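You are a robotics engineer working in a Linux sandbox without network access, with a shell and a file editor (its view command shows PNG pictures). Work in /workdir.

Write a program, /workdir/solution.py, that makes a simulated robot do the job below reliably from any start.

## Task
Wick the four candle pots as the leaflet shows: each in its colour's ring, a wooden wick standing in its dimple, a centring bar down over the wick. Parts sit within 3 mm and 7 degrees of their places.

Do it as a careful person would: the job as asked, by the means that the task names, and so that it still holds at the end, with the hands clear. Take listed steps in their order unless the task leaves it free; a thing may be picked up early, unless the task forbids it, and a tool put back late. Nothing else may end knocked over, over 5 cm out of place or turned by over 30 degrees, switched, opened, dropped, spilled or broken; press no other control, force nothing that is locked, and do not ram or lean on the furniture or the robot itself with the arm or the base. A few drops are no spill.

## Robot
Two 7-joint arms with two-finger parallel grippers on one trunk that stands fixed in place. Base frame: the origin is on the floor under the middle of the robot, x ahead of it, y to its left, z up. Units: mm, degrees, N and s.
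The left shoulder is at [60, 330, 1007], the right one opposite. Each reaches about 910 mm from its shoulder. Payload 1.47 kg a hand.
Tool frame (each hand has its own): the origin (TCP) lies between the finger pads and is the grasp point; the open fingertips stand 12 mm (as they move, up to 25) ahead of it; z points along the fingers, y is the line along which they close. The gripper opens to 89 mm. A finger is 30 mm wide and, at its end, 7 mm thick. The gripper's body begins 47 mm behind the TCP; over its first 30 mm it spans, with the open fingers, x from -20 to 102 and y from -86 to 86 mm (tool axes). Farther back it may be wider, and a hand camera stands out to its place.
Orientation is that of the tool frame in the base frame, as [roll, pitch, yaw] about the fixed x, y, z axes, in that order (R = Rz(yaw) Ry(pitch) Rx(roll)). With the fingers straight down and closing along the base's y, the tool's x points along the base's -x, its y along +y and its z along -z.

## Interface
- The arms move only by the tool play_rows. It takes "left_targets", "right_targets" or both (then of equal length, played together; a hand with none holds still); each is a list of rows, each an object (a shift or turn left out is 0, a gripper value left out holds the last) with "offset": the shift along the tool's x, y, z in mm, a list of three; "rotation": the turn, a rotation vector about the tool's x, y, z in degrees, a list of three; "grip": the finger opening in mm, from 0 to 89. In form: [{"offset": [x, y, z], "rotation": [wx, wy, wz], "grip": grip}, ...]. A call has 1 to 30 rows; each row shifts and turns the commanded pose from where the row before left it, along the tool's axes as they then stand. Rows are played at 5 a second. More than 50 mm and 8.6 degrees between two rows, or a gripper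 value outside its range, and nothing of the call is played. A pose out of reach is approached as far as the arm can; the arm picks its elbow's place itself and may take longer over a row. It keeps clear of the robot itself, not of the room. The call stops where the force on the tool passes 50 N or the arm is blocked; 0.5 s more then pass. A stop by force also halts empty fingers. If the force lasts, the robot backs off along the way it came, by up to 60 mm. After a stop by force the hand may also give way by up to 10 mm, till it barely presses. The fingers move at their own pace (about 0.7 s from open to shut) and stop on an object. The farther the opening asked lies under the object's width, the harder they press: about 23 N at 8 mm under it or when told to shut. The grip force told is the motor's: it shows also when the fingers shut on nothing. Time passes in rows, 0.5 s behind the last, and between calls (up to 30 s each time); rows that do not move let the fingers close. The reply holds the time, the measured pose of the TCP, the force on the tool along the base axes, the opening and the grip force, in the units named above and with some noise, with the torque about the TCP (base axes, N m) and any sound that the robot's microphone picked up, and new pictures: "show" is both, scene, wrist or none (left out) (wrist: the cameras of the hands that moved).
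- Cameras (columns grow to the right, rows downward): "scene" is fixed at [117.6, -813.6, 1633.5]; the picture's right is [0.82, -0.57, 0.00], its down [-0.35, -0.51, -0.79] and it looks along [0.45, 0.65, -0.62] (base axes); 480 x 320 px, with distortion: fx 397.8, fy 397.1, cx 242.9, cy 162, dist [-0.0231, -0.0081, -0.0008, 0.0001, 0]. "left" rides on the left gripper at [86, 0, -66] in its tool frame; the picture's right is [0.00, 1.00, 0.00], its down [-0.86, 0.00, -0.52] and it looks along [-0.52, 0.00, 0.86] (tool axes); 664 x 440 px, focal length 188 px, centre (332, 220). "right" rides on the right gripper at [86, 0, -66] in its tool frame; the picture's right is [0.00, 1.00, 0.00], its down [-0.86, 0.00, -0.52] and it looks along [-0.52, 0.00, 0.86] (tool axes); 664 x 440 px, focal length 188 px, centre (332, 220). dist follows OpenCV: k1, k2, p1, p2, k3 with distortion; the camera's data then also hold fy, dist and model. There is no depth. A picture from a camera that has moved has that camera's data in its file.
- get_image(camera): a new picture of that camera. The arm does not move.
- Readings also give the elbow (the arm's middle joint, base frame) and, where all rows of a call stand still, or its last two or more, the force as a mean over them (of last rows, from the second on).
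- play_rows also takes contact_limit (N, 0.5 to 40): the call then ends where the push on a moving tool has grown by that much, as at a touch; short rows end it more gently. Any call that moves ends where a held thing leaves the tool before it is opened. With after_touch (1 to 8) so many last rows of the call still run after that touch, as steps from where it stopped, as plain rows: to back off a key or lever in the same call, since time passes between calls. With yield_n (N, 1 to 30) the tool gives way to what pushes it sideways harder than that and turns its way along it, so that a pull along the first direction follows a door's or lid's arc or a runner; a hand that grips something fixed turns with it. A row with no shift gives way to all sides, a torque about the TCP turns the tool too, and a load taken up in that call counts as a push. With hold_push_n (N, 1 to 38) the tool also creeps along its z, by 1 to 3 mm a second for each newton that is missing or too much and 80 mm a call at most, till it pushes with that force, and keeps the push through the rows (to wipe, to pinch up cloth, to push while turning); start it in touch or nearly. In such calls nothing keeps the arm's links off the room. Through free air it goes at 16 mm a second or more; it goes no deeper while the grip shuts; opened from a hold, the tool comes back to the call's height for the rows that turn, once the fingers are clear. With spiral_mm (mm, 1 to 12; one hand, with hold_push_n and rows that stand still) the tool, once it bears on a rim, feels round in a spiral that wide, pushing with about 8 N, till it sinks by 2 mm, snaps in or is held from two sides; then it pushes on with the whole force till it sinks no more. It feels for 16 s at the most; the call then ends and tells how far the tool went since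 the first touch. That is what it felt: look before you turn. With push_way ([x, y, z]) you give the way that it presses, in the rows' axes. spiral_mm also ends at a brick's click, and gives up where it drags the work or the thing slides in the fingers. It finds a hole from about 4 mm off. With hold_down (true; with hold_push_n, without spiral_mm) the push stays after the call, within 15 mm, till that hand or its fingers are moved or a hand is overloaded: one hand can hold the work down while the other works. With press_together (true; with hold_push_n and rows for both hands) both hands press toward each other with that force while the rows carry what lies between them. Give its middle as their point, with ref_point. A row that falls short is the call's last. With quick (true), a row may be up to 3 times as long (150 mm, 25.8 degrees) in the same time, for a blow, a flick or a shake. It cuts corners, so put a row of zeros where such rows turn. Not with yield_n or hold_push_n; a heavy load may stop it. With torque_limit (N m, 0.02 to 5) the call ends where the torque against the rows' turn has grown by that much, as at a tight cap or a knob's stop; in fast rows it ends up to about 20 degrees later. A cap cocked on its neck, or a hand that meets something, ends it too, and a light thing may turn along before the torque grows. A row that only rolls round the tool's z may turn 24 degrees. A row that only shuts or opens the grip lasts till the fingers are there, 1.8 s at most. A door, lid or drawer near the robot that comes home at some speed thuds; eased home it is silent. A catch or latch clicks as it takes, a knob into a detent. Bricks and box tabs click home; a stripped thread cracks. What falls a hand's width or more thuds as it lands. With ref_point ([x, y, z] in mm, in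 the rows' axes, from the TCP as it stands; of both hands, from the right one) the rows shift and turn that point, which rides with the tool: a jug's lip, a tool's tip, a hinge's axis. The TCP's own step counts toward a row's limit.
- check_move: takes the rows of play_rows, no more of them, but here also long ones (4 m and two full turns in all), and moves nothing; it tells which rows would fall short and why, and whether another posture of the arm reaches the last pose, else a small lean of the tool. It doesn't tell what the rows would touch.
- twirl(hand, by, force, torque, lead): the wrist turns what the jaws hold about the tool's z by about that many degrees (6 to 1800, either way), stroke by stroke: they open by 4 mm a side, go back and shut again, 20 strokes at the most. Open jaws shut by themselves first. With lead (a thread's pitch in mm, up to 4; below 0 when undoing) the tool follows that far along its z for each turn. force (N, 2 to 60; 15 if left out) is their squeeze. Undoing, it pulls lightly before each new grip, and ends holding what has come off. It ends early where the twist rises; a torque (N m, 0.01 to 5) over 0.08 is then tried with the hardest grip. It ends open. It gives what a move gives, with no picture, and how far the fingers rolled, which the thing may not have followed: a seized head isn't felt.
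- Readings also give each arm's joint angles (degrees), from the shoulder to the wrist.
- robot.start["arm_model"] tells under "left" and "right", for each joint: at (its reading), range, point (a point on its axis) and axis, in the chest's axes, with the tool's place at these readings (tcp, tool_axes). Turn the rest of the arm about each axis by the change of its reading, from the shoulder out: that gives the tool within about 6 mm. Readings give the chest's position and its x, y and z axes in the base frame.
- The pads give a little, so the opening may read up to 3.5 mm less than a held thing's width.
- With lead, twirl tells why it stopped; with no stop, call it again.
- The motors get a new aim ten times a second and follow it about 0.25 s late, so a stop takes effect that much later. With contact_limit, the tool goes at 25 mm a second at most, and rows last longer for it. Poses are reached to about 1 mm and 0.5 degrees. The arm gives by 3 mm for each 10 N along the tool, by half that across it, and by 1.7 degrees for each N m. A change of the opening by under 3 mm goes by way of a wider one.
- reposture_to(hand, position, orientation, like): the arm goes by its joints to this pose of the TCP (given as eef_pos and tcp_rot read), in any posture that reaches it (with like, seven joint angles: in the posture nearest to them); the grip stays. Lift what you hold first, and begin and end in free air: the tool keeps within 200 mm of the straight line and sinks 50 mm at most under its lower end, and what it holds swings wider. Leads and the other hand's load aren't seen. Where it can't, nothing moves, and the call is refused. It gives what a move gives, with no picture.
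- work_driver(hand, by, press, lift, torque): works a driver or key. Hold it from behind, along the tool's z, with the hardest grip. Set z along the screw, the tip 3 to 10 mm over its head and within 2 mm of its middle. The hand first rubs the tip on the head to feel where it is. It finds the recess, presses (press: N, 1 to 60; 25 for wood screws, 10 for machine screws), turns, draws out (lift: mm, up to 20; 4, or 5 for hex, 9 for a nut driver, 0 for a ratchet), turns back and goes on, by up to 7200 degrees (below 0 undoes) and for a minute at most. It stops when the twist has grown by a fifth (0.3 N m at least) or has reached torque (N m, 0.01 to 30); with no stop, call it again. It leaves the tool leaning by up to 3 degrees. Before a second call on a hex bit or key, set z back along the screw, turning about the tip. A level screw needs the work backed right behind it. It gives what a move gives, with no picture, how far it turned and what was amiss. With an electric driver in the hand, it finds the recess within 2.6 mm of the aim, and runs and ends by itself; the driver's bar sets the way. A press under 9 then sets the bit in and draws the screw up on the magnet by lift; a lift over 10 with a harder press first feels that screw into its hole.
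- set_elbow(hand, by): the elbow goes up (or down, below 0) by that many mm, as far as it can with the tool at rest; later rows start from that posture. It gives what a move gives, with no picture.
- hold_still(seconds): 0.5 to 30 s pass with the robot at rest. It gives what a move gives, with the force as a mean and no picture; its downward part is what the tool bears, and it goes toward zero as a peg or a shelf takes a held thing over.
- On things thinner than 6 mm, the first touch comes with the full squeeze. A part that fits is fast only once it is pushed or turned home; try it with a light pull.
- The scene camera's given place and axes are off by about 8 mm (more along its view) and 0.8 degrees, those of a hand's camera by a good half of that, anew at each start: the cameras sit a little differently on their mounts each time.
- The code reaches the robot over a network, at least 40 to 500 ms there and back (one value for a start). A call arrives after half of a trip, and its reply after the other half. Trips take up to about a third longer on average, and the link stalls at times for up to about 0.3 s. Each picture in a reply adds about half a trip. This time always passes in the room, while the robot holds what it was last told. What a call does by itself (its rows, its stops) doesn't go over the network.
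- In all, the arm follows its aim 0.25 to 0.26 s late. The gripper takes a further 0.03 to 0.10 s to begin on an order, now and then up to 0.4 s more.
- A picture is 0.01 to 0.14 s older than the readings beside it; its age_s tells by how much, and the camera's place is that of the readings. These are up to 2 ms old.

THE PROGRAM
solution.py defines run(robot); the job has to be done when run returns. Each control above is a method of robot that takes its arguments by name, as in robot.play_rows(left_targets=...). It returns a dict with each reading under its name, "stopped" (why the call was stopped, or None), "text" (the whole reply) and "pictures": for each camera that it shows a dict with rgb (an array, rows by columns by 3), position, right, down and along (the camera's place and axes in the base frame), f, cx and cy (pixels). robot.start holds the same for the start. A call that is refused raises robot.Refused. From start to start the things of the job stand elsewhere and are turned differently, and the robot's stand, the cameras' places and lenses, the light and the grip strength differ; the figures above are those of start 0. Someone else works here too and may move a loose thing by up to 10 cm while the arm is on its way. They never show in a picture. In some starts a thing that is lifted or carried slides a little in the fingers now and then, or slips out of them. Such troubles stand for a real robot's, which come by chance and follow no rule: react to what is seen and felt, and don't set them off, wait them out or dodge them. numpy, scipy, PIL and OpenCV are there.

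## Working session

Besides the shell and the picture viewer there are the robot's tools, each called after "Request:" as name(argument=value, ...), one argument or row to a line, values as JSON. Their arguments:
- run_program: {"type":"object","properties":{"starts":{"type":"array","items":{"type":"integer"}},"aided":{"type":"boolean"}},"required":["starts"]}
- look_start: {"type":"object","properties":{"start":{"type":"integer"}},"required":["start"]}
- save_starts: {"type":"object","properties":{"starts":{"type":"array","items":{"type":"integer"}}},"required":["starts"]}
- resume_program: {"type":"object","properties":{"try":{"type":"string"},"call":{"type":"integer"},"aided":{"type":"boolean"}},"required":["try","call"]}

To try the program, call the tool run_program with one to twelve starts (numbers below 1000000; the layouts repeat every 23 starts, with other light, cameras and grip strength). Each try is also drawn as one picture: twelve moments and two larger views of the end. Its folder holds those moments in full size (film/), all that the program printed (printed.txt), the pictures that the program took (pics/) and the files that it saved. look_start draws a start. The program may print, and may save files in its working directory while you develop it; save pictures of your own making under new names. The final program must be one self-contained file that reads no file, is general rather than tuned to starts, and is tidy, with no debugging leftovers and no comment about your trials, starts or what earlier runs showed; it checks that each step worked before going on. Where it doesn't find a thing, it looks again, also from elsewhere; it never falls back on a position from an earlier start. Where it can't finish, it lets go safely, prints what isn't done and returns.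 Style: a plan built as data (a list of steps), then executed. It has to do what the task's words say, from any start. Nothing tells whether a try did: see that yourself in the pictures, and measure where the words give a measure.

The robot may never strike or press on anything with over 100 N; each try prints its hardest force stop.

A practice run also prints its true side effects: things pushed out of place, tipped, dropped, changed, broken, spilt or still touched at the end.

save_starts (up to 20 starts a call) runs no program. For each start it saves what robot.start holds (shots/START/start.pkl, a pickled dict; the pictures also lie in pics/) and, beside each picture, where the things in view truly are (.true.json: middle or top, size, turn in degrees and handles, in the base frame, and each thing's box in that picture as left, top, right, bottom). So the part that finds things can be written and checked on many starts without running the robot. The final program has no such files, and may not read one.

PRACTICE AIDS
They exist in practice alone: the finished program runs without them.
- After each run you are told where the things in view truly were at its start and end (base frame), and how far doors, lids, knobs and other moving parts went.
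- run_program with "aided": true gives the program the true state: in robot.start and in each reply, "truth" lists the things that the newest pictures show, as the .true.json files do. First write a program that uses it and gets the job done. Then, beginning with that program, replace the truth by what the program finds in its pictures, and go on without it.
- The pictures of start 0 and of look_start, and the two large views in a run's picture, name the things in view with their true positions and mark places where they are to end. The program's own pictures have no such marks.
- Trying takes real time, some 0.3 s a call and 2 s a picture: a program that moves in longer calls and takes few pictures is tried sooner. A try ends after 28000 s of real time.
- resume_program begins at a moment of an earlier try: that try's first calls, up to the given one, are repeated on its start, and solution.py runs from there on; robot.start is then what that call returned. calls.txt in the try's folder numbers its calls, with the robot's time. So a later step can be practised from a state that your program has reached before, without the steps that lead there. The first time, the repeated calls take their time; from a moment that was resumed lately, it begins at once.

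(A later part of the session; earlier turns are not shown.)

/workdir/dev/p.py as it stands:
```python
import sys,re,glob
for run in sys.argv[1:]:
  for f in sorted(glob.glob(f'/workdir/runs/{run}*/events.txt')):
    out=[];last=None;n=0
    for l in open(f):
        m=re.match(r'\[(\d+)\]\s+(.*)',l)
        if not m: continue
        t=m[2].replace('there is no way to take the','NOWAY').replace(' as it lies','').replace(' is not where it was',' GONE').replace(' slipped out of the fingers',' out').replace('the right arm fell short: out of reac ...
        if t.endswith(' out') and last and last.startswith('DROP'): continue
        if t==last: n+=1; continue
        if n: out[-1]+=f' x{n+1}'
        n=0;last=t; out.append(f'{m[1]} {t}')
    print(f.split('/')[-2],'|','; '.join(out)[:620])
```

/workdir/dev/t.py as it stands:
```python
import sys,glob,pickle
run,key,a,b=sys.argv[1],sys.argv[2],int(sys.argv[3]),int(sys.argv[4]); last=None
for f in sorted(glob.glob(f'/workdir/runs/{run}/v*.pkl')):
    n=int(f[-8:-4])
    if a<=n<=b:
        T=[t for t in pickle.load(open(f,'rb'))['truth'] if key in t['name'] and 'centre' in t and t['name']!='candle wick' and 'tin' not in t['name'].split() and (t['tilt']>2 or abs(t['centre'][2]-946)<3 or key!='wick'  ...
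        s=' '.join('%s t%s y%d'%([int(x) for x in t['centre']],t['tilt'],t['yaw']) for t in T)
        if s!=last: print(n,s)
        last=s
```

Request:
run_program(
  starts=[18,5,20,21,22,17,1,3],
  aided=true,
)

```text
start 18: the program ran to its end; ended at 1076 s after 661 calls; force stops 0; side effects: wood wick on the floor; picture: runs/013_start18/film.png
truly, at the start (base frame, mm): pouring rack middle [670.0, -128.0, 920.0], turned -86.0 degrees; pink candle pot middle [729.0, -368.0, 935.0], turned -82.0 degrees; wooden wick middle [520.0, -76.0, 946.0], turned -114.0 degrees; centring bar middle [541.0, 35.0, 917.0], turned 8.0 degrees; yellow candle pot middle [588.0, -473.0, 935.0], turned -85.0 degrees; wooden wick middle [522.0, -153.0, 946.0], turned -119.0 degrees; centring bar middle [548.0, 161.0, 917.0], turned 26.0 degrees; green candle pot middle [690.0, -501.0, 935.0], turned -109.0 degrees; wooden wick middle [571.0, -124.0, 946.0], turned -64.0 degrees; centring bar middle [617.0, 89.0, 917.0], turned 11.0 degrees; blue candle pot middle [636.0, -364.0, 935.0], turned -77.0 degrees; wooden wick middle [544.0, -273.0, 946.0], turned -88.0 degrees; centring bar middle [669.0, 153.0, 917.0], turned 2.0 degrees
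truly, at the end (base frame, mm): pouring rack middle [670.0, -128.0, 920.0], turned -86.0 degrees; pink candle pot middle [666.0, -8.0, 947.0], turned -82.0 degrees; wooden wick middle [667.0, -8.0, 963.0], turned -115.0 degrees; centring bar middle [673.0, -88.0, 974.0], turned 94.0 degrees; yellow candle pot middle [673.0, -88.0, 947.0], turned -67.0 degrees; wooden wick middle [140.0, 211.0, 8.0], turned 67.0 degrees; centring bar middle [548.0, 161.0, 917.0], turned 26.0 degrees; green candle pot middle [678.0, -168.0, 947.0], turned -80.0 degrees; wooden wick middle [678.0, -168.0, 963.0], turned -124.0 degrees; centring bar middle [667.0, -8.0, 974.0], turned 94.0 degrees; blue candle pot middle [684.0, -247.0, 947.0], turned -57.0 degrees; wooden wick middle [673.0, -89.0, 963.0], turned -90.0 degrees; centring bar middle [679.0, -168.0, 974.0], turned 94.0 degrees
truly, parts that move: top wax counter drawer slides from 0 (shut) to 475 (open) mm: 0 at the start, 0 to 0 on the way, 0 at the end; left wax counter cupboard door turns from 0 (shut) to 94 (open) degrees: 0 at the start, 0 to 0 on the way, 0 at the end
Not in place: wick at the blue ring, bar at the blue ring

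start 5: the program ran to its end; ended at 932 s after 520 calls; force stops 0; side effects: none; picture: runs/013_start5/film.png
truly, at the start (base frame, mm): pouring rack middle [710.0, -152.0, 920.0], turned -78.0 degrees; pink candle pot middle [765.0, -381.0, 935.0], turned -96.0 degrees; wooden wick middle [530.0, -31.0, 946.0], turned -117.0 degrees; centring bar middle [554.0, 49.0, 917.0], turned -21.0 degrees; yellow candle pot middle [626.0, -476.0, 935.0], turned -81.0 degrees; wooden wick middle [596.0, -45.0, 946.0], turned -114.0 degrees; centring bar middle [542.0, 150.0, 917.0], turned -6.0 degrees; green candle pot middle [734.0, -486.0, 935.0], turned -60.0 degrees; wooden wick middle [525.0, -150.0, 946.0], turned -58.0 degrees; centring bar middle [678.0, 67.0, 917.0], turned -10.0 degrees; blue candle pot middle [538.0, -409.0, 935.0], turned -73.0 degrees; wooden wick middle [595.0, -131.0, 946.0], turned -72.0 degrees; centring bar middle [654.0, 141.0, 917.0], turned 16.0 degrees
truly, at the end (base frame, mm): pouring rack middle [710.0, -152.0, 920.0], turned -78.0 degrees; pink candle pot middle [689.0, -34.0, 947.0], turned -92.0 degrees; wooden wick middle [739.0, -268.0, 963.0], turned -118.0 degrees; centring bar middle [705.0, -113.0, 974.0], turned 102.0 degrees; yellow candle pot middle [706.0, -112.0, 947.0], turned -62.0 degrees; wooden wick middle [688.0, -34.0, 963.0], turned -114.0 degrees; centring bar middle [739.0, -269.0, 974.0], turned -78.0 degrees; green candle pot middle [723.0, -190.0, 947.0], turned -30.0 degrees; wooden wick middle [723.0, -190.0, 963.0], turned -72.0 degrees; centring bar middle [689.0, -34.0, 974.0], turned 102.0 degrees; blue candle pot middle [739.0, -269.0, 947.0], turned -53.0 degrees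; wooden wick middle [706.0, -112.0, 963.0], turned -61.0 degrees; centring bar middle [723.0, -189.0, 974.0], turned -78.0 degrees
truly, parts that move: top wax counter drawer slides from 0 (shut) to 475 (open) mm: 0 at the start, 0 to 0 on the way, 0 at the end
All four pots are wicked.

start 20: the program ran to its end; ended at 848 s after 477 calls; force stops 0; side effects: none; picture: runs/013_start20/film.png
truly, at the start (base frame, mm): pouring rack middle [701.0, -179.0, 920.0], turned -84.0 degrees; pink candle pot middle [722.0, -396.0, 935.0], turned -99.0 degrees; wooden wick middle [558.0, 8.0, 946.0], turned -113.0 degrees; centring bar middle [661.0, 25.0, 917.0], turned 0.0 degrees; yellow candle pot middle [528.0, -374.0, 935.0], turned -88.0 degrees; wooden wick middle [516.0, -106.0, 946.0], turned -81.0 degrees; centring bar middle [573.0, 183.0, 917.0], turned -2.0 degrees; green candle pot middle [576.0, -483.0, 935.0], turned -54.0 degrees; wooden wick middle [560.0, -56.0, 946.0], turned -101.0 degrees; centring bar middle [561.0, 88.0, 917.0], turned -11.0 degrees; blue candle pot middle [603.0, -399.0, 935.0], turned -90.0 degrees; wooden wick middle [583.0, -149.0, 946.0], turned -114.0 degrees; centring bar middle [666.0, 73.0, 917.0], turned -7.0 degrees
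truly, at the end (base frame, mm): pouring rack middle [701.0, -179.0, 920.0], turned -84.0 degrees; pink candle pot middle [693.0, -59.0, 947.0], turned -22.0 degrees; wooden wick middle [711.0, -218.0, 963.0], turned -113.0 degrees; centring bar middle [692.0, -59.0, 974.0], turned 96.0 degrees; yellow candle pot middle [702.0, -139.0, 947.0], turned -68.0 degrees; wooden wick middle [702.0, -139.0, 963.0], turned -82.0 degrees; centring bar middle [718.0, -298.0, 974.0], turned -84.0 degrees; green candle pot middle [711.0, -218.0, 947.0], turned -34.0 degrees; wooden wick middle [719.0, -297.0, 963.0], turned -89.0 degrees; centring bar middle [711.0, -219.0, 974.0], turned 96.0 degrees; blue candle pot middle [719.0, -298.0, 947.0], turned -61.0 degrees; wooden wick middle [692.0, -59.0, 963.0], turned -126.0 degrees; centring bar middle [703.0, -139.0, 974.0], turned 96.0 degrees
truly, parts that move: top wax counter drawer slides from 0 (shut) to 475 (open) mm: 0 at the start, 0 to 0 on the way, 0 at the end
All four pots are wicked.

start 21: the program ran to its end; ended at 841 s after 562 calls; force stops 0; side effects: none; picture: runs/013_start21/film.png
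truly, at the start (base frame, mm): pouring rack middle [700.0, -158.0, 920.0], turned -111.0 degrees; pink candle pot middle [684.0, -379.0, 935.0], turned -88.0 degrees; wooden wick middle [559.0, 13.0, 946.0], turned -67.0 degrees; centring bar middle [564.0, 85.0, 917.0], turned 11.0 degrees; yellow candle pot middle [574.0, -481.0, 935.0], turned -82.0 degrees; wooden wick middle [519.0, -190.0, 946.0], turned -92.0 degrees; centring bar middle [650.0, 190.0, 917.0], turned -6.0 degrees; green candle pot middle [722.0, -537.0, 935.0], turned -62.0 degrees; wooden wick middle [546.0, -102.0, 946.0], turned -96.0 degrees; centring bar middle [689.0, 88.0, 917.0], turned 2.0 degrees; blue candle pot middle [570.0, -384.0, 935.0], turned -61.0 degrees; wooden wick middle [565.0, -262.0, 946.0], turned -90.0 degrees; centring bar middle [617.0, 143.0, 917.0], turned 8.0 degrees
truly, at the end (base frame, mm): pouring rack middle [700.0, -158.0, 920.0], turned -111.0 degrees; pink candle pot middle [748.0, -47.0, 947.0], turned -89.0 degrees; wooden wick middle [663.0, -271.0, 963.0], turned 161.0 degrees; centring bar middle [720.0, -121.0, 974.0], turned 70.0 degrees; yellow candle pot middle [719.0, -121.0, 947.0], turned -83.0 degrees; wooden wick middle [748.0, -48.0, 963.0], turned -95.0 degrees; centring bar middle [664.0, -272.0, 974.0], turned 70.0 degrees; green candle pot middle [690.0, -198.0, 947.0], turned -62.0 degrees; wooden wick middle [689.0, -197.0, 963.0], turned -127.0 degrees; centring bar middle [749.0, -48.0, 974.0], turned 70.0 degrees; blue candle pot middle [663.0, -272.0, 947.0], turned -52.0 degrees; wooden wick middle [720.0, -121.0, 963.0], turned -94.0 degrees; centring bar middle [690.0, -198.0, 974.0], turned 69.0 degrees
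truly, parts that move: top wax counter drawer slides from 0 (shut) to 475 (open) mm: 0 at the start, 0 to 0 on the way, 0 at the end; left wax counter cupboard door turns from 0 (shut) to 94 (open) degrees: 0 at the start, 0 to 0 on the way, 0 at the end
All four pots are wicked.

start 22: the program ran to its end; ended at 1313 s after 814 calls; force stops 0; side effects: none; picture: runs/013_start22/film.png
truly, at the start (base frame, mm): pouring rack middle [713.0, -167.0, 920.0], turned -98.0 degrees; pink candle pot middle [753.0, -400.0, 935.0], turned -95.0 degrees; wooden wick middle [521.0, -59.0, 946.0], turned -77.0 degrees; centring bar middle [582.0, 20.0, 917.0], turned 9.0 degrees; yellow candle pot middle [615.0, -519.0, 935.0], turned -81.0 degrees; wooden wick middle [592.0, -36.0, 946.0], turned -118.0 degrees; centring bar middle [551.0, 161.0, 917.0], turned -9.0 degrees; green candle pot middle [707.0, -505.0, 935.0], turned -75.0 degrees; wooden wick middle [590.0, -151.0, 946.0], turned -84.0 degrees; centring bar middle [566.0, 97.0, 917.0], turned 6.0 degrees; blue candle pot middle [599.0, -284.0, 935.0], turned -92.0 degrees; wooden wick middle [549.0, -225.0, 946.0], turned -94.0 degrees; centring bar middle [684.0, 79.0, 917.0], turned -7.0 degrees
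truly, at the end (base frame, mm): pouring rack middle [713.0, -167.0, 920.0], turned -98.0 degrees; pink candle pot middle [734.0, -50.0, 947.0], turned -115.0 degrees; wooden wick middle [723.0, -130.0, 963.0], turned -76.0 degrees; centring bar middle [723.0, -129.0, 974.0], turned 82.0 degrees; yellow candle pot middle [723.0, -129.0, 947.0], turned -70.0 degrees; wooden wick middle [734.0, -50.0, 963.0], turned -120.0 degrees; centring bar middle [713.0, -208.0, 974.0], turned 82.0 degrees; green candle pot middle [713.0, -209.0, 947.0], turned -54.0 degrees; wooden wick middle [701.0, -286.0, 963.0], turned -164.0 degrees; centring bar middle [701.0, -286.0, 974.0], turned 83.0 degrees; blue candle pot middle [702.0, -286.0, 947.0], turned -63.0 degrees; wooden wick middle [712.0, -209.0, 963.0], turned 71.0 degrees; centring bar middle [734.0, -50.0, 974.0], turned 82.0 degrees
truly, parts that move: top wax counter drawer slides from 0 (shut) to 475 (open) mm: 0 at the start, 0 to 0 on the way, 0 at the end; left wax counter cupboard door turns from 0 (shut) to 94 (open) degrees: 0 at the start, 0 to 0 on the way, 0 at the end
All four pots are wicked.

start 17: the program ran to its end; ended at 1055 s after 606 calls; force stops 0; side effects: none; picture: runs/013_start17/film.png
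truly, at the start (base frame, mm): pouring rack middle [694.0, -171.0, 920.0], turned -104.0 degrees; pink candle pot middle [736.0, -389.0, 935.0], turned -91.0 degrees; wooden wick middle [526.0, -49.0, 946.0], turned -82.0 degrees; centring bar middle [542.0, 75.0, 917.0], turned 7.0 degrees; yellow candle pot middle [605.0, -472.0, 935.0], turned -89.0 degrees; wooden wick middle [571.0, -42.0, 946.0], turned -70.0 degrees; centring bar middle [548.0, 122.0, 917.0], turned -4.0 degrees; green candle pot middle [705.0, -473.0, 935.0], turned -86.0 degrees; wooden wick middle [560.0, -108.0, 946.0], turned -78.0 degrees; centring bar middle [738.0, 73.0, 917.0], turned -29.0 degrees; blue candle pot middle [533.0, -376.0, 935.0], turned -99.0 degrees; wooden wick middle [555.0, -274.0, 946.0], turned -124.0 degrees; centring bar middle [635.0, 74.0, 917.0], turned -14.0 degrees
truly, at the end (base frame, mm): pouring rack middle [694.0, -171.0, 920.0], turned -104.0 degrees; pink candle pot middle [727.0, -56.0, 947.0], turned -87.0 degrees; wooden wick middle [688.0, -210.0, 963.0], turned -82.0 degrees; centring bar middle [689.0, -211.0, 974.0], turned 76.0 degrees; yellow candle pot middle [708.0, -134.0, 947.0], turned -89.0 degrees; wooden wick middle [727.0, -56.0, 963.0], turned -69.0 degrees; centring bar middle [670.0, -289.0, 974.0], turned -103.0 degrees; green candle pot middle [689.0, -211.0, 947.0], turned -90.0 degrees; wooden wick middle [707.0, -135.0, 963.0], turned -78.0 degrees; centring bar middle [708.0, -134.0, 974.0], turned -104.0 degrees; blue candle pot middle [669.0, -289.0, 947.0], turned -100.0 degrees; wooden wick middle [669.0, -289.0, 963.0], turned -2.0 degrees; centring bar middle [727.0, -56.0, 974.0], turned 76.0 degrees
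truly, parts that move: top wax counter drawer slides from 0 (shut) to 475 (open) mm: 0 at the start, 0 to 0 on the way, 0 at the end; left wax counter cupboard door turns from 0 (shut) to 94 (open) degrees: 0 at the start, 0 to 0 on the way, 0 at the end
All four pots are wicked.

start 1: the program ran to its end; ended at 939 s after 582 calls; force stops 0; side effects: none; picture: runs/013_start1/film.png
truly, at the start (base frame, mm): pouring rack middle [693.0, -153.0, 920.0], turned -101.0 degrees; pink candle pot middle [717.0, -405.0, 935.0], turned -86.0 degrees; wooden wick middle [565.0, -16.0, 946.0], turned -113.0 degrees; centring bar middle [540.0, 48.0, 917.0], turned -14.0 degrees; yellow candle pot middle [590.0, -508.0, 935.0], turned -109.0 degrees; wooden wick middle [583.0, -92.0, 946.0], turned -89.0 degrees; centring bar middle [553.0, 180.0, 917.0], turned 23.0 degrees; green candle pot middle [735.0, -535.0, 935.0], turned -80.0 degrees; wooden wick middle [576.0, -146.0, 946.0], turned -73.0 degrees; centring bar middle [708.0, 90.0, 917.0], turned -5.0 degrees; blue candle pot middle [575.0, -399.0, 935.0], turned -123.0 degrees; wooden wick middle [569.0, -256.0, 946.0], turned -102.0 degrees; centring bar middle [547.0, 129.0, 917.0], turned -1.0 degrees
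truly, at the end (base frame, mm): pouring rack middle [693.0, -153.0, 920.0], turned -101.0 degrees; pink candle pot middle [721.0, -35.0, 947.0], turned -100.0 degrees; wooden wick middle [706.0, -115.0, 963.0], turned -114.0 degrees; centring bar middle [559.0, 111.0, 917.0], turned -40.0 degrees; yellow candle pot middle [706.0, -115.0, 947.0], turned -109.0 degrees; wooden wick middle [721.0, -36.0, 963.0], turned -89.0 degrees; centring bar middle [691.0, -193.0, 974.0], turned 79.0 degrees; green candle pot middle [690.0, -193.0, 947.0], turned -79.0 degrees; wooden wick middle [645.0, -151.0, 926.0], turned -89.0 degrees; centring bar middle [722.0, -36.0, 974.0], turned 79.0 degrees; blue candle pot middle [674.0, -272.0, 947.0], turned -113.0 degrees; wooden wick middle [690.0, -193.0, 963.0], turned -100.0 degrees; centring bar middle [707.0, -115.0, 974.0], turned -102.0 degrees
truly, parts that move: top wax counter drawer slides from 0 (shut) to 475 (open) mm: 0 at the start, 0 to 0 on the way, 0 at the end
Not in place: wick at the blue ring, bar at the blue ring

start 3: the program ran to its end; ended at 877 s after 573 calls; force stops 0; side effects: none; picture: runs/013_start3/film.png
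truly, at the start (base frame, mm): pouring rack middle [698.0, -140.0, 920.0], turned -85.0 degrees; pink candle pot middle [721.0, -412.0, 935.0], turned -80.0 degrees; wooden wick middle [535.0, -13.0, 946.0], turned -111.0 degrees; centring bar middle [547.0, 48.0, 917.0], turned 15.0 degrees; yellow candle pot middle [539.0, -514.0, 935.0], turned -74.0 degrees; wooden wick middle [602.0, -75.0, 946.0], turned -74.0 degrees; centring bar middle [635.0, 196.0, 917.0], turned -7.0 degrees; green candle pot middle [654.0, -502.0, 935.0], turned -76.0 degrees; wooden wick middle [542.0, -109.0, 946.0], turned -78.0 degrees; centring bar middle [727.0, 78.0, 917.0], turned 0.0 degrees; blue candle pot middle [539.0, -282.0, 935.0], turned -95.0 degrees; wooden wick middle [591.0, -185.0, 946.0], turned -62.0 degrees; centring bar middle [596.0, 130.0, 917.0], turned 22.0 degrees
truly, at the end (base frame, mm): pouring rack middle [698.0, -140.0, 920.0], turned -85.0 degrees; pink candle pot middle [692.0, -21.0, 947.0], turned -78.0 degrees; wooden wick middle [706.0, -179.0, 963.0], turned -111.0 degrees; centring bar middle [700.0, -99.0, 974.0], turned 95.0 degrees; yellow candle pot middle [699.0, -99.0, 947.0], turned -54.0 degrees; wooden wick middle [692.0, -21.0, 963.0], turned -75.0 degrees; centring bar middle [635.0, 196.0, 917.0], turned -7.0 degrees; green candle pot middle [706.0, -179.0, 947.0], turned -45.0 degrees; wooden wick middle [699.0, -100.0, 963.0], turned -72.0 degrees; centring bar middle [691.0, -21.0, 974.0], turned 95.0 degrees; blue candle pot middle [714.0, -259.0, 947.0], turned -74.0 degrees; wooden wick middle [646.0, -222.0, 925.0], turned -97.0 degrees; centring bar middle [707.0, -180.0, 974.0], turned 95.0 degrees
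truly, parts that move: top wax counter drawer slides from 0 (shut) to 475 (open) mm: 0 at the start, 0 to 0 on the way, 0 at the end
Not in place: wick at the blue ring, bar at the blue ring
```

```bash
cd /workdir; sed -i 's/\[:900\]/[:620]/' dev/p.py; python dev/p.py 013; for r in 18 1 3; do echo == $r; python dev/t.py 013_start$r wick 150 420 | grep -E "t[0-9][0-9]" | sed -E 's/\[[0-9, -]*\] t0 y-?[0-9]* ?//g' | uniq -f1 | cut -c1-90 | head -6; done
```

```text
013_start1 | 33 DROP pink pot carry 0.42; 36 slid pink pot 15mm 3deg; 36 pink pot slid in fingers on its way; 195 DROP wick rise 0.57; 265 NOWAY wick x8; 371 seat wick blue: not done; 415 DROP bar rise 1.00; 424 NOWAY bar x2; 432 relay bar right tilt 0; 525 seat bar blue: not done; 542 inspect: not done; 542 NOWAY wick; 544 seat wick blue: not done; 545 seat bar blue: not done; 562 inspect: not done; 563 seat wick blue: not done; 564 seat bar blue: not done; 581 inspect: not done; 582 Not in place: wick at blue ring, bar at blue ring
013_start17 | 68 DROP pink pot rise 0.34; 147 slid green pot 14mm 3deg; 149 green pot slid in fingers as it was lifted; 223 slid wick 8mm 4deg; 225 wick slid in fingers as it was lifted; 302 DROP wick carry 0.28; 342 relay wick right tilt 98; 409 relay bar right tilt 0; 422 DROP bar carry 0.16; 431 relay bar right tilt 0; 470 bar GONE; 606 All four pots are wicked.
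013_start18 | 58 DROP yellow pot rise 0.80; 163 DROP wick carry 0.01; 206 wick GONE; 238 wick UNSEEN x2; 285 relay wick right tilt 96; 362 wick UNSEEN x7; 478 seat wick blue: not done; 490 DROP bar rise 0.59; 539 bar GONE; 605 seat bar blue: not done; 622 inspect: not done; 623 seat wick blue: not done; 624 seat bar blue: not done; 641 inspect: not done; 642 seat wick blue: not done; 643 seat bar blue: not done; 660 inspect: not done; 661 Not in place: wick at blue ring, bar at blue ring
013_start20 | 23 pink pot GONE; 159 DROP wick carry 0.07; 184 DROP wick rise 0.32; 275 relay wick right tilt 98; 393 DROP bar rise 0.02; 477 All four pots are wicked.
013_start21 | 54 DROP yellow pot carry 0.76; 131 slid blue pot 13mm 1deg; 133 blue pot slid in fingers as it was lifted; 178 DROP wick carry 0.48; 202 slid wick 4mm 0deg; 202 DROP wick rise 0.74; 227 slid wick 4mm 1deg; 276 relay wick right tilt 100; 341 relay wick right tilt 98; 413 DROP bar rise 0.68; 562 All four pots are wicked.
013_start22 | 33 DROP pink pot carry 0.43; 206 DROP wick rise 0.67; 231 DROP wick rise 0.94; 274 relay wick right tilt 96; 312 relay wick right tilt 102; 324 slid wick 2mm 7deg; 350 relay wick right tilt 102; 353 unwound [-99.9, 23.1, 130.6, 90.0, -22.6, 95.7, 27.5] [9.0, ; 361 wick GONE; 375 relay wick right tilt 101; 396 relay wick right tilt 98; 431 relay wick right tilt 97; 446 slid wick 0mm 4deg; 474 relay wick right tilt 97; 483 wick has shifted; 488 unwound [34.9, -13.8, -19.8, 91.0, -6.7, 92.0, 14.4] [10.2, ; 488 relay wick right tilt 97; 530 relay wick right tilt 99; 545 unwound [40.8, -13.6, -24.3, 90.5, -8.2, 92.2, 
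013_start3 | 31 DROP pink pot carry 0.54; 191 DROP wick rise 0.70; 219 DROP wick carry 0.54; 280 NOWAY wick x4; 332 relay wick right tilt 94; 343 slid wick 9mm 0deg; 345 wick slid in fingers as it was lifted; 359 NOWAY wick x3; 399 seat wick blue: not done; 410 DROP bar rise 0.26; 506 seat bar blue: not done; 523 inspect: not done; 523 relay wick right tilt 93; 530 wick has shifted; 534 seat wick blue: not done; 536 seat bar blue: not done; 553 inspect: not done; 554 seat wick blue: not done; 555 seat bar blue: not done; 572 inspect: not done; 573 Not in place: wick at blue ring, bar at blue ring
013_start5 | 32 DROP pink pot rise 0.94; 196 DROP wick rise 0.09; 251 DROP wick rise 0.23; 322 bar GONE; 341 DROP bar rise 0.16; 435 slid bar 5mm 6deg; 520 All four pots are wicked.
== 18
168 [140, 211, 8] t96 y67 [537, -170, 918] t96 y83 
268 [140, 211, 8] t96 y67 [537, -170, 918] t96 y83
294 [140, 211, 8] t96 y67 [538, -171, 938] t96 y107
297 [140, 211, 8] t96 y67 [550, -155, 976] t8 y-120
311 [140, 211, 8] t96 y67 
325 [140, 211, 8] t96 y67
== 1
200 [645, -151, 926] t83 y-89 
247 [645, -151, 926] t83 y-89
== 3
196 [646, -221, 925] t85 y-117
343 [647, -220, 945] t86 y-115
349 [647, -221, 925] t85 y-110
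```

```bash
cd /workdir && cat mk.sh && wc -l dev/core.py && sed -n 1,420p dev/core.py
```

```text
#!/bin/bash
cd /workdir; if [ "$1" = final ]; then cp dev/core.py solution.py; else cat dev/core.py dev/tail.py $2 > solution.py; fi; python -m py_compile solution.py
1209 dev/core.py
"""Wick four candle pots: each pot into its ring, a wick into its dimple, a centring bar over the wick.

The hand camera is calibrated on the grain of the counter, and the parts are found by fitting their
edges and colours to its pictures. Every step is measured before and after, and redone if need be.
Units are mm, degrees and N, in the robot's base frame.
"""
import itertools
from collections import namedtuple
from functools import lru_cache

import cv2
import numpy as np
from scipy.optimize import least_squares
from scipy.spatial.transform import Rotation

X, Y, UP = np.eye(3)
COUNTER = 910.0                              # height of the work top
WORK_AREA = (450, -680), (880, 330)          # corners of the part of it that is searched
TRAVEL_HEIGHT = 1045.0                       # the empty fingers clear all parts with the TCP this high
REACH = 642.0                                # longest usable way from shoulder to wrist
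COLOURS = ("pink", "yellow", "green", "blue")
HUES = COLOURS + ("wick", "bar")
RING_PITCH = 80.0
LET_GO = 8                                   # the fingers open by this much to let go
CLEARANCE = 22                               # a carried part passes this far over others, in case it slides
ATTEMPTS = 16                                # searches and handlings allowed for one step
PATIENCE = 10                                # setbacks after which a part is given up
ROUNDS = 3                                   # passes through the plan; later ones do only what is left
STACK = ("pot", "wick", "bar")

PLAN = [("survey",),
        *[("seat", kind, colour) for kind in STACK for colour in COLOURS],
        ("inspect",)]

# Hand poses are given as (x, y, z, heading, lean).
SURVEY = {"right": [(540, -470, 1100, 0, 30), (660, -420, 1080, -30, 35), (540, -200, 1090, 0, 30),
                    (600, -150, 1050, -55, 15), (640, -180, 1050, 10, 45), (600, -180, 1050, 70, 20),
                    (550, 30, 1080, 20, 30), (640, 60, 1060, 30, 40), (720, 90, 1050, 25, 42)],
          "left": [(580, 90, 1060, -70, 15), (600, 30, 1090, -35, 30), (650, 80, 1050, -10, 42),
                   (600, 110, 1060, 20, 20)]}
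WAY_OUT = {"right": [(450, -380, 1150, 0, 20)],
           "left": [(500, 60, 1170, -90, 0), (420, 100, 1250, -180, 0), (520, 170, 1470, -180, -60)]}


class Setback(Exception):
    """Something is not as expected; looking and trying again may mend it."""


# ---------------------------------------------------------------------------------------- geometry

def rot(vector):
    return Rotation.from_rotvec(np.radians(vector)).as_matrix()


def rotvec(matrix):
    return np.degrees(Rotation.from_matrix(matrix).as_rotvec())


def unit(heading):
    return np.array([np.cos(np.radians(heading)), np.sin(np.radians(heading)), 0.0])


def normed(vector):
    return vector / np.linalg.norm(vector)


def angle(a, b):
    return np.degrees(np.arccos(np.clip(a @ b, -1, 1)))


def level_distance(a, b):
    return np.linalg.norm((a - b)[..., :2], axis=-1)


def frame(z, y):
    """Axes with the given z, and y as near as can be to the given one."""
    y = normed(y - (y @ z) * z)
    return np.stack([np.cross(y, z), y, z], 1)


def ramp(x, low, high):
    return np.clip((x - low) / (high - low), 0, 1)


def grid(*axes):
    return np.stack(np.meshgrid(*axes, indexing="ij"), -1).reshape(-1, len(axes)).astype(float)


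def box_points(box, pitch):
    return grid(*[np.linspace(a, b, int(np.ceil(abs(b - a) / pitch)) + 1) for a, b in box])


def ring_points(radius, z, count):
    return np.array([unit(360 * k / count) * radius + UP * z for k in range(count)])


def round_points(inner, outer, z0, z1):
    points = box_points([(-outer, outer), (-outer, outer), (z0, z1)], 1.4)
    radius = np.hypot(points[:, 0], points[:, 1])
    return points[(radius >= inner) & (radius <= outer + 0.3)]


class Pose:
    def __init__(self, place, turn=np.eye(3)):
        self.place, self.turn = np.array(place, float), turn

    def __matmul__(self, other):
        if isinstance(other, Pose):
            return Pose(self @ other.place, self.turn @ other.turn)
        return self.place + other @ self.turn.T

    def inverse(self):
        return Pose(-self.place @ self.turn, self.turn.T)

    def shifted(self, shift):
        return Pose(self.place + shift, self.turn)

    def at_height(self, z):
        return self.shifted(UP * (z - self.place[2]))

    def turned(self, vector, about):
        return Pose(about + rot(vector) @ (self.place - about), rot(vector) @ self.turn)

    @property
    def tilt(self):
        return angle(self.turn[:, 2], UP)


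def hand_pose(x, y, z, heading, lean):
    """Fingers down, then leaning towards the heading, with the camera on that side."""
    return Pose([x, y, z], frame(-UP, unit(heading - 90)) @ rot(Y * lean))


def fingertip(opening):
    return np.interp(opening, [0, 8, 20, 40, 60, 75, 89], [24.6, 25.1, 25.4, 24.2, 21.3, 17.3, 12.2])


def finger_boxes(opening):
    t, h = fingertip(opening), opening / 2
    links = [(15, h, h + 7, t - 42, t), (10, h + 7, h + 13, t - 42, t - 16), (16, h, h + 17, t - 56, t - 41),
             (14, h + 17, h + 31, t - 68, t - 56), (10, h + 31, h + 45, t - 80, t - 66)]
    return [((-x, x), (side * y0, side * y1), (z0, z1)) for x, y0, y1, z0, z1 in links for side in (1, -1)]


@lru_cache
def hand_points(opening):
    palm, socket, camera = ((-20, 20), (-52, 52), (-54, -47)), ((-60, -35), (-20, 20), (-100, -93)), \
        ((70, 102), (-16, 16), (-72, -58))
    return np.vstack([box_points(box, 6) for box in finger_boxes(opening) + [palm, socket, camera]])


# ------------------------------------------------------------------------------------------ seeing

class View:
    """A hand camera's picture with its geometry, colour classes and edges."""

    def __init__(self, picture, hand, opening):
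        self.rgb, self.f = picture["rgb"], picture["f"]
        self.centre = np.array([picture["cx"], picture["cy"]]) - 0.5
        self.told = Pose(picture["position"], np.stack([picture[k] for k in ("right", "down", "along")], 1))
        self.camera, self.hand, self.opening = self.told, hand, opening
        self.obstruct([])

    def mount(self, error):
        self.camera = self.told @ Pose(error[:3], rot(error[3:]))

    def project(self, points):
        d = (points - self.camera.place) @ self.camera.turn
        return d[..., :2] / np.maximum(d[..., 2:], 1) * self.f + self.centre

    def pixels(self, points):
        u, v = np.moveaxis(self.project(points).round().astype(int), -1, 0)
        return v.clip(0, self.rgb.shape[0] - 1), u.clip(0, self.rgb.shape[1] - 1)

    def on_counter(self, pixels):
        rays = np.c_[(pixels - self.centre) / self.f, np.ones(len(pixels))] @ self.camera.turn.T
        return self.camera.place + rays * (COUNTER - self.camera.place[2]) / rays[:, 2:]

    def chroma(self):
        light = np.log(cv2.GaussianBlur(self.rgb.astype("f"), (0, 0), 0.7) + 8)
        return light[..., :2] - light[..., 1:]

    def usual_chroma(self):
        return np.median(self.chroma()[:240].reshape(-1, 2), 0)

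    def unhidden(self):
        """Where the gripper does not cover the picture."""
        free = np.zeros(self.rgb.shape[:2], "u1")
        free[3:345, 3:-3] = 1
        for box in finger_boxes(self.opening):
            outline = self.project(self.hand @ grid(*box))
            cv2.fillConvexPoly(free, cv2.convexHull(outline.round().astype("i")), 0)
        return cv2.erode(free, np.ones((5, 5))).astype("f")

    def analyse(self, wood):
        """Class the colours against the counter's wood, and map edges as doubled-angle vectors."""
        red, yellow = np.moveaxis(self.chroma() - wood, -1, 0)
        around = cv2.medianBlur((ramp(yellow, -0.03, 0.055) * 255).astype("u1"), 81) / 3000 - 0.03
        self.free = self.unhidden()
        self.hues = self.free * np.stack([
            ramp(red, 0.06, 0.16) * ramp(-yellow, 0, 0.06),
            ramp(yellow, 0.2, 0.34) * ramp(0.4 * yellow - red, -0.03, 0.03) * ramp(red, -0.16, -0.08),
            ramp(-red, 0.08, 0.16) * ramp(yellow, 0, 0.1),
            ramp(-yellow, 0.2, 0.3) * ramp(-red, 0.08, 0.14),
            ramp(red, 0.07, 0.16) * ramp(yellow, 0.02, 0.1) * ramp(red - 0.4 * yellow, 0, 0.06),
            ramp(yellow - around, 0.02, 0.07) * ramp(yellow, 0.3, 0.22) * ramp(abs(red - yellow / 4), 0.08, 0.04),
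        ]).astype("f")
        self.bare = cv2.blur(self.free * (abs(red - yellow / 4) < 0.05) * (abs(yellow - 0.06) < 0.09), (5, 5)) > 0.8
        image = cv2.GaussianBlur(self.rgb.astype("f"), (0, 0), 0.8)
        level = cv2.GaussianBlur(image.mean(-1), (0, 0), 4) + 25
        channels = image @ np.array([[0.33, 1.5, 0], [0.33, -1.5, 2], [0.33, 0, -2]], "f")
        gx, gy = (cv2.Scharr(channels, -1, *d, scale=1 / 32) / level[..., None] for d in ((1, 0), (0, 1)))
        doubled = np.stack([(gx * gx - gy * gy).sum(-1), 2 * (gx * gy).sum(-1)], -1)
        strength = np.sqrt(np.linalg.norm(doubled, axis=-1)) + 1e-6
        ridge = (strength / cv2.dilate(strength, np.ones((3, 3)))) ** 2 * strength / (strength + 0.03)
        self.edges = np.dstack([doubled * (ridge * self.free / strength ** 2)[..., None], self.free]).astype("f")
        self.soft_edges = cv2.GaussianBlur(self.edges, (0, 0), 1.5)

    def obstruct(self, bodies):
        """Note how deep each pixel sees past these known things."""
        depth = np.full(self.rgb.shape[:2], 1e4, "f")
        for points in bodies:
            np.minimum.at(depth, self.pixels(points), (points - self.camera.place) @ self.camera.turn[:, 2] + 4)
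        self.depth = cv2.erode(depth, np.ones((3, 3)))


def mount_error(views):
    """How the camera truly sits on the hand: the shift and turn that make the views agree on the wood grain."""
    sift, features, pairs = cv2.SIFT_create(3000, contrastThreshold=0.004), [], []
    for view in views:
        xs, ys = np.arange(500, 860, 0.7), np.arange(-300, 300, 0.7) + view.camera.place[1]
        counter = grid(xs, ys, [COUNTER]).reshape(len(xs), len(ys), 3)
        pixels = view.project(counter).astype("f")
        flat = cv2.remap(cv2.cvtColor(view.rgb, cv2.COLOR_RGB2GRAY), pixels, None, cv2.INTER_CUBIC)
        wood = view.unhidden() * (np.linalg.norm(view.chroma() - view.usual_chroma(), axis=-1) < 0.07)
        usable = cv2.erode((cv2.remap(wood, pixels, None, cv2.INTER_LINEAR) > 0.5).astype("u1"), np.ones((15, 15)))
        keys, looks = sift.detectAndCompute(cv2.GaussianBlur(flat, (0, 0), 1.3), usable)
        if len(keys) > 1:
            features.append((view, counter[0, 0] + 0.7 * np.array([[k.pt[1], k.pt[0], 0] for k in keys]), looks))
    for (a, at_a, looks_a), (b, at_b, looks_b) in itertools.combinations(features, 2):
        found = [(m.queryIdx, m.trainIdx) for m, second in cv2.BFMatcher().knnMatch(looks_a, looks_b, k=2)
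                 if m.distance < 0.75 * second.distance and level_distance(at_a[m.queryIdx], at_b[m.trainIdx]) < 30]
        if found:
            i, j = np.transpose(found)
            pairs.append((a, a.project(at_a[i]), b, b.project(at_b[j])))
    if len(pairs) < 3:
        raise Setback("the views share too little to calibrate the camera")

    def mismatch(error):
        for view in views:
            view.mount(error)
        return np.concatenate([(a.on_counter(pa) - b.on_counter(pb))[:, :2].ravel() for a, pa, b, pb in pairs])

    error = np.zeros(6)
    for scale in (3, 1, 0.4):
        error = least_squares(mismatch, error, loss="cauchy", f_scale=scale).x
    if np.count_nonzero(abs(mismatch(error)) < 1) < 120:
        raise Setback("the camera's calibration does not settle")
    return error


def circle_edges(radius, z, face, wall, weight=1.0, at=0.0):
    """Edge samples, each a row of: point, weighted tangent, the two faces' normals, and whether it is a crease."""
    count = int(np.clip(1.5 * radius, 12, 36))
    return [[*(out * radius + UP * z + at), *np.cross(UP, out) * weight * 2 * np.pi * radius / count,
             *UP * face, *(out if wall else UP * face), 1] for out in ring_points(1, 0, count)]


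def line_edges(start, end, face, other, crease, weight, pitch):
    count = int(np.ceil(np.linalg.norm(end - start) / pitch))
    return [[*(start + (end - start) * (k + 0.5) / count), *(end - start) * weight / count, *face, *other, crease]
            for k in range(count)]


def tube_edges(radius, z0, z1, weight, facets):
    half = 180 / facets
    return [row for a in np.arange(facets) * 2 * half
            for row in line_edges(unit(a) * radius + UP * z0, unit(a) * radius + UP * z1,
                                  unit(a - half), unit(a + half), 0, weight, 9)]


def box_edges(middle, half, weight, pitch):
    rows = []
    for (along, p, q), (i, j) in itertools.product(((X, Y, UP), (Y, X, UP), (UP, X, Y)), grid([-1, 1], [-1, 1])):
        corner = middle + (i * p + j * q) * half
        faint = 0.4 if j * q[2] < 0 else 1
        rows += line_edges(corner - along * half, corner + along * half, i * p, j * q, 1, weight * faint, pitch)
    return rows


class Fit(namedtuple("Fit", "pose edge colour")):
    @property
    def score(self):
        return self.edge + 0.25 * self.colour


class Shape:
    """A thing's edges, coloured points and solid points in its own frame, to be matched with views."""

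    def __init__(self, edges, paint, body, pitch=4):
        self.point, self.tangent, self.face, self.other, crease = np.split(np.array(edges, "f"), [3, 6, 9, 12], 1)
        self.crease = crease[:, 0] > 0
        self.skin = np.vstack(list(paint.values()))
        self.hue = [HUES.index(hue) for hue, points in paint.items() for _ in points]
        self.body, self.middle, self.pitch = np.vstack(body), self.skin.mean(0), pitch

    def colour_score(self, places, turns, views):
        points = places[:, None] + self.skin @ turns.transpose(0, 2, 1)
        seen, total = 0, 0
        for view in views:
            row, column = view.pixels(points)
            shown = (points - view.camera.place) @ view.camera.turn[:, 2] < view.depth[row, column]
            total = total + (shown * view.hues[self.hue, row, column]).sum(1)
            seen = seen + (shown * view.free[row, column]).sum(1)
        return total / np.maximum(seen, 0.5 * len(self.hue))

    def edge_score(self, places, turns, views, soft=False):
        seen, total = 0, 0
        for view in views:
            turn = (view.camera.turn.T @ turns).astype("f")
            shift = ((places - view.camera.place) @ view.camera.turn).astype("f")
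            eye = -np.einsum("ni,nij->nj", shift, turn)
            front, back = (eye @ n.T > (n * self.point).sum(1) for n in (self.face, self.other))
            shown = np.where(self.crease, front | back, front ^ back)
            use = shown.any(0)
            x, y, z = np.moveaxis(turn @ self.point[use].T + shift[..., None], 1, 0)
            tx, ty, tz = np.moveaxis(turn @ self.tangent[use].T, 1, 0)
            z = np.maximum(z, 1)
            x, y = x / z, y / z
            dx, dy = tx - x * tz, ty - y * tz
            length = np.hypot(dx, dy) + 1e-6
            u, v = (x * view.f + view.centre[0]).astype("f"), (y * view.f + view.centre[1]).astype("f")
            found = cv2.remap(view.soft_edges if soft else view.edges, u, v, cv2.INTER_LINEAR)
            weight = (shown[:, use] & (z < cv2.remap(view.depth, u, v, cv2.INTER_NEAREST))) * view.f / z
            aligned = found[..., 0] * (dy * dy - dx * dx) - 2 * found[..., 1] * dx * dy
            total = total + (weight * aligned / length).sum(1)
            seen = seen + (weight * length * found[..., 2]).sum(1)
        return total / (seen + 15)

    def fit(self, pose, views, shift, spin=(0, 0, 0), axes=np.eye(3), pivot=None, stiffness=0.0):
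        """The best match within +-shift and +-spin (about the pivot) of a pose, along the given axes.

        Each mm or degree away from that pose costs the match so much stiffness.
        """
        span, random = np.r_[shift, spin].astype(float), np.random.default_rng(0)
        pivot = self.middle if pivot is None else pivot

        def poses(steps):
            turns = rot(steps[:, 3:] @ axes.T) @ pose.turn
            return pose @ pivot + steps[:, :3] @ axes.T - turns @ pivot, turns

        count = int(np.clip(6 * np.prod(np.maximum(span / [1.5, 1.5, 1.5, 4, 4, 4], 1)), 200, 4000))
        steps = np.vstack([np.zeros(6), random.uniform(-1, 1, (count, 6)) * span])
        scatter = np.minimum(span, [2.5, 2.5, 2.5, 5, 5, 5]) * 0.6
        for stage in range(11):
            places, turns = poses(steps)
            value = (self.edge_score(places, turns, views, stage < 2) + 0.25 * self.colour_score(places, turns, views)
                     - (abs(steps) * stiffness).sum(1))
            best = steps[np.argsort(-value)[:12 if stage < 4 else 6]]
            noise = random.normal(size=(25 * (1 + np.count_nonzero(span) // 2), len(best), 6))
            steps = np.vstack([best, (best + noise * scatter * 0.72 ** stage).reshape(-1, 6).clip(-span, span)])
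        places, turns = poses(best[:1])
        return Fit(Pose(places[0], turns[0]), self.edge_score(places, turns, views)[0],
                   self.colour_score(places, turns, views)[0])

    def resting(self, turn, x, y, z=COUNTER):
        """The pose with this turn whose middle is over (x, y) and whose lowest point is at z."""
        return Pose([x, y, z - (self.body @ turn[2]).min()] - turn @ self.middle * [1, 1, 0], turn)

    def search(self, views, area, turn, yaws, z=COUNTER, count=4):
        """Fits at the places in an area where the thing, resting with this turn, best matches the colours."""
        (x0, y0), (x1, y1) = area
        spots = grid(np.arange(x0, x1, self.pitch), np.arange(y0, y1, self.pitch), [0])
        spots = spots[sum(view.free[view.pixels(spots + UP * (z + 20))] for view in views) >= 2]
        starts = [self.resting(rot(UP * yaw) @ turn, 0, 0, z) for yaw in yaws]
        values = np.array([self.colour_score(spots + s.place, s.turn[None], views) for s in starts])
        fits = []
        while len(fits) < count and values.max(initial=0) > 0.3:
            k, i = np.unravel_index(values.argmax(), values.shape)
            values[:, level_distance(spots, spots[i]) < 22] = 0
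            nearest = sorted(views, key=lambda view: level_distance(view.camera.place, spots[i]))[:4]
            fits.append(self.fit(starts[k].shifted(spots[i]), nearest, (12, 12, 0), (0, 0, 25 * (len(yaws) > 1))))
            if fits[-1].edge > 0.38:
                values[:, level_distance(spots[:, None], fits[-1].pose @ self.skin).min(1) < 14] = 0
        return fits


# ------------------------------------------------------------------------------------------- parts

def rim_edges(at=0.0):
    return circle_edges(27.8, 49.7, 1, True, 1, at) + circle_edges(24.5, 49.7, 1, False, 1, at)


def pot_shape(colour, from_above=False):
    floor = circle_edges(24.5, 10, 1, False) + circle_edges(12.3, 7.5, 1, False, 2)
    wall = circle_edges(27.3, 1, -1, True, 0.3) + tube_edges(27.9, 10, 49, 0.5, 24)
    edges = rim_edges() + (floor if from_above else wall)
    skin = np.vstack([ring_points(25, 48, 12), ring_points(22, 14, 12)])
    return Shape(edges, {colour: skin}, [round_points(24.5, 27.8, 0, 50), round_points(0, 27.8, 0, 5)])


def wick_shape():
    edges = (circle_edges(12, 1, 1, True) + circle_edges(4.2, 71, 1, True, 2) + circle_edges(2.5, 72, 1, False, 2)
             + tube_edges(4.25, 10, 70, 1, 12))
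    return Shape(edges, {"wick": grid([0], [0], range(14, 66, 5))},
                 [round_points(0, 12, 0, 2), round_points(0, 4.2, 0, 72)])


def bar_shape():
    edges = box_edges(UP * 9.5, np.array([37, 10, 4.5]), 1, 6) + circle_edges(5.2, 14, 1, False, 2)
    edges += circle_edges(5.2, 9, -1, False) + circle_edges(9, 5, -1, False, 0.5)
    boxes = [((-37, 37), (-10, 10), (5, 14)), ((-24, -11), (-10, 10), (0, 5)), ((11, 24), (-10, 10), (0, 5))]
    return Shape(edges, {"bar": grid([-33, -25, -17, -10, 10, 17, 25, 33], [-6, 6], [11])},
                 [box_points(box, 1.4) for box in boxes])


def ring_place(colour):
    return X * RING_PITCH * (COLOURS.index(colour) - 1.5)
```

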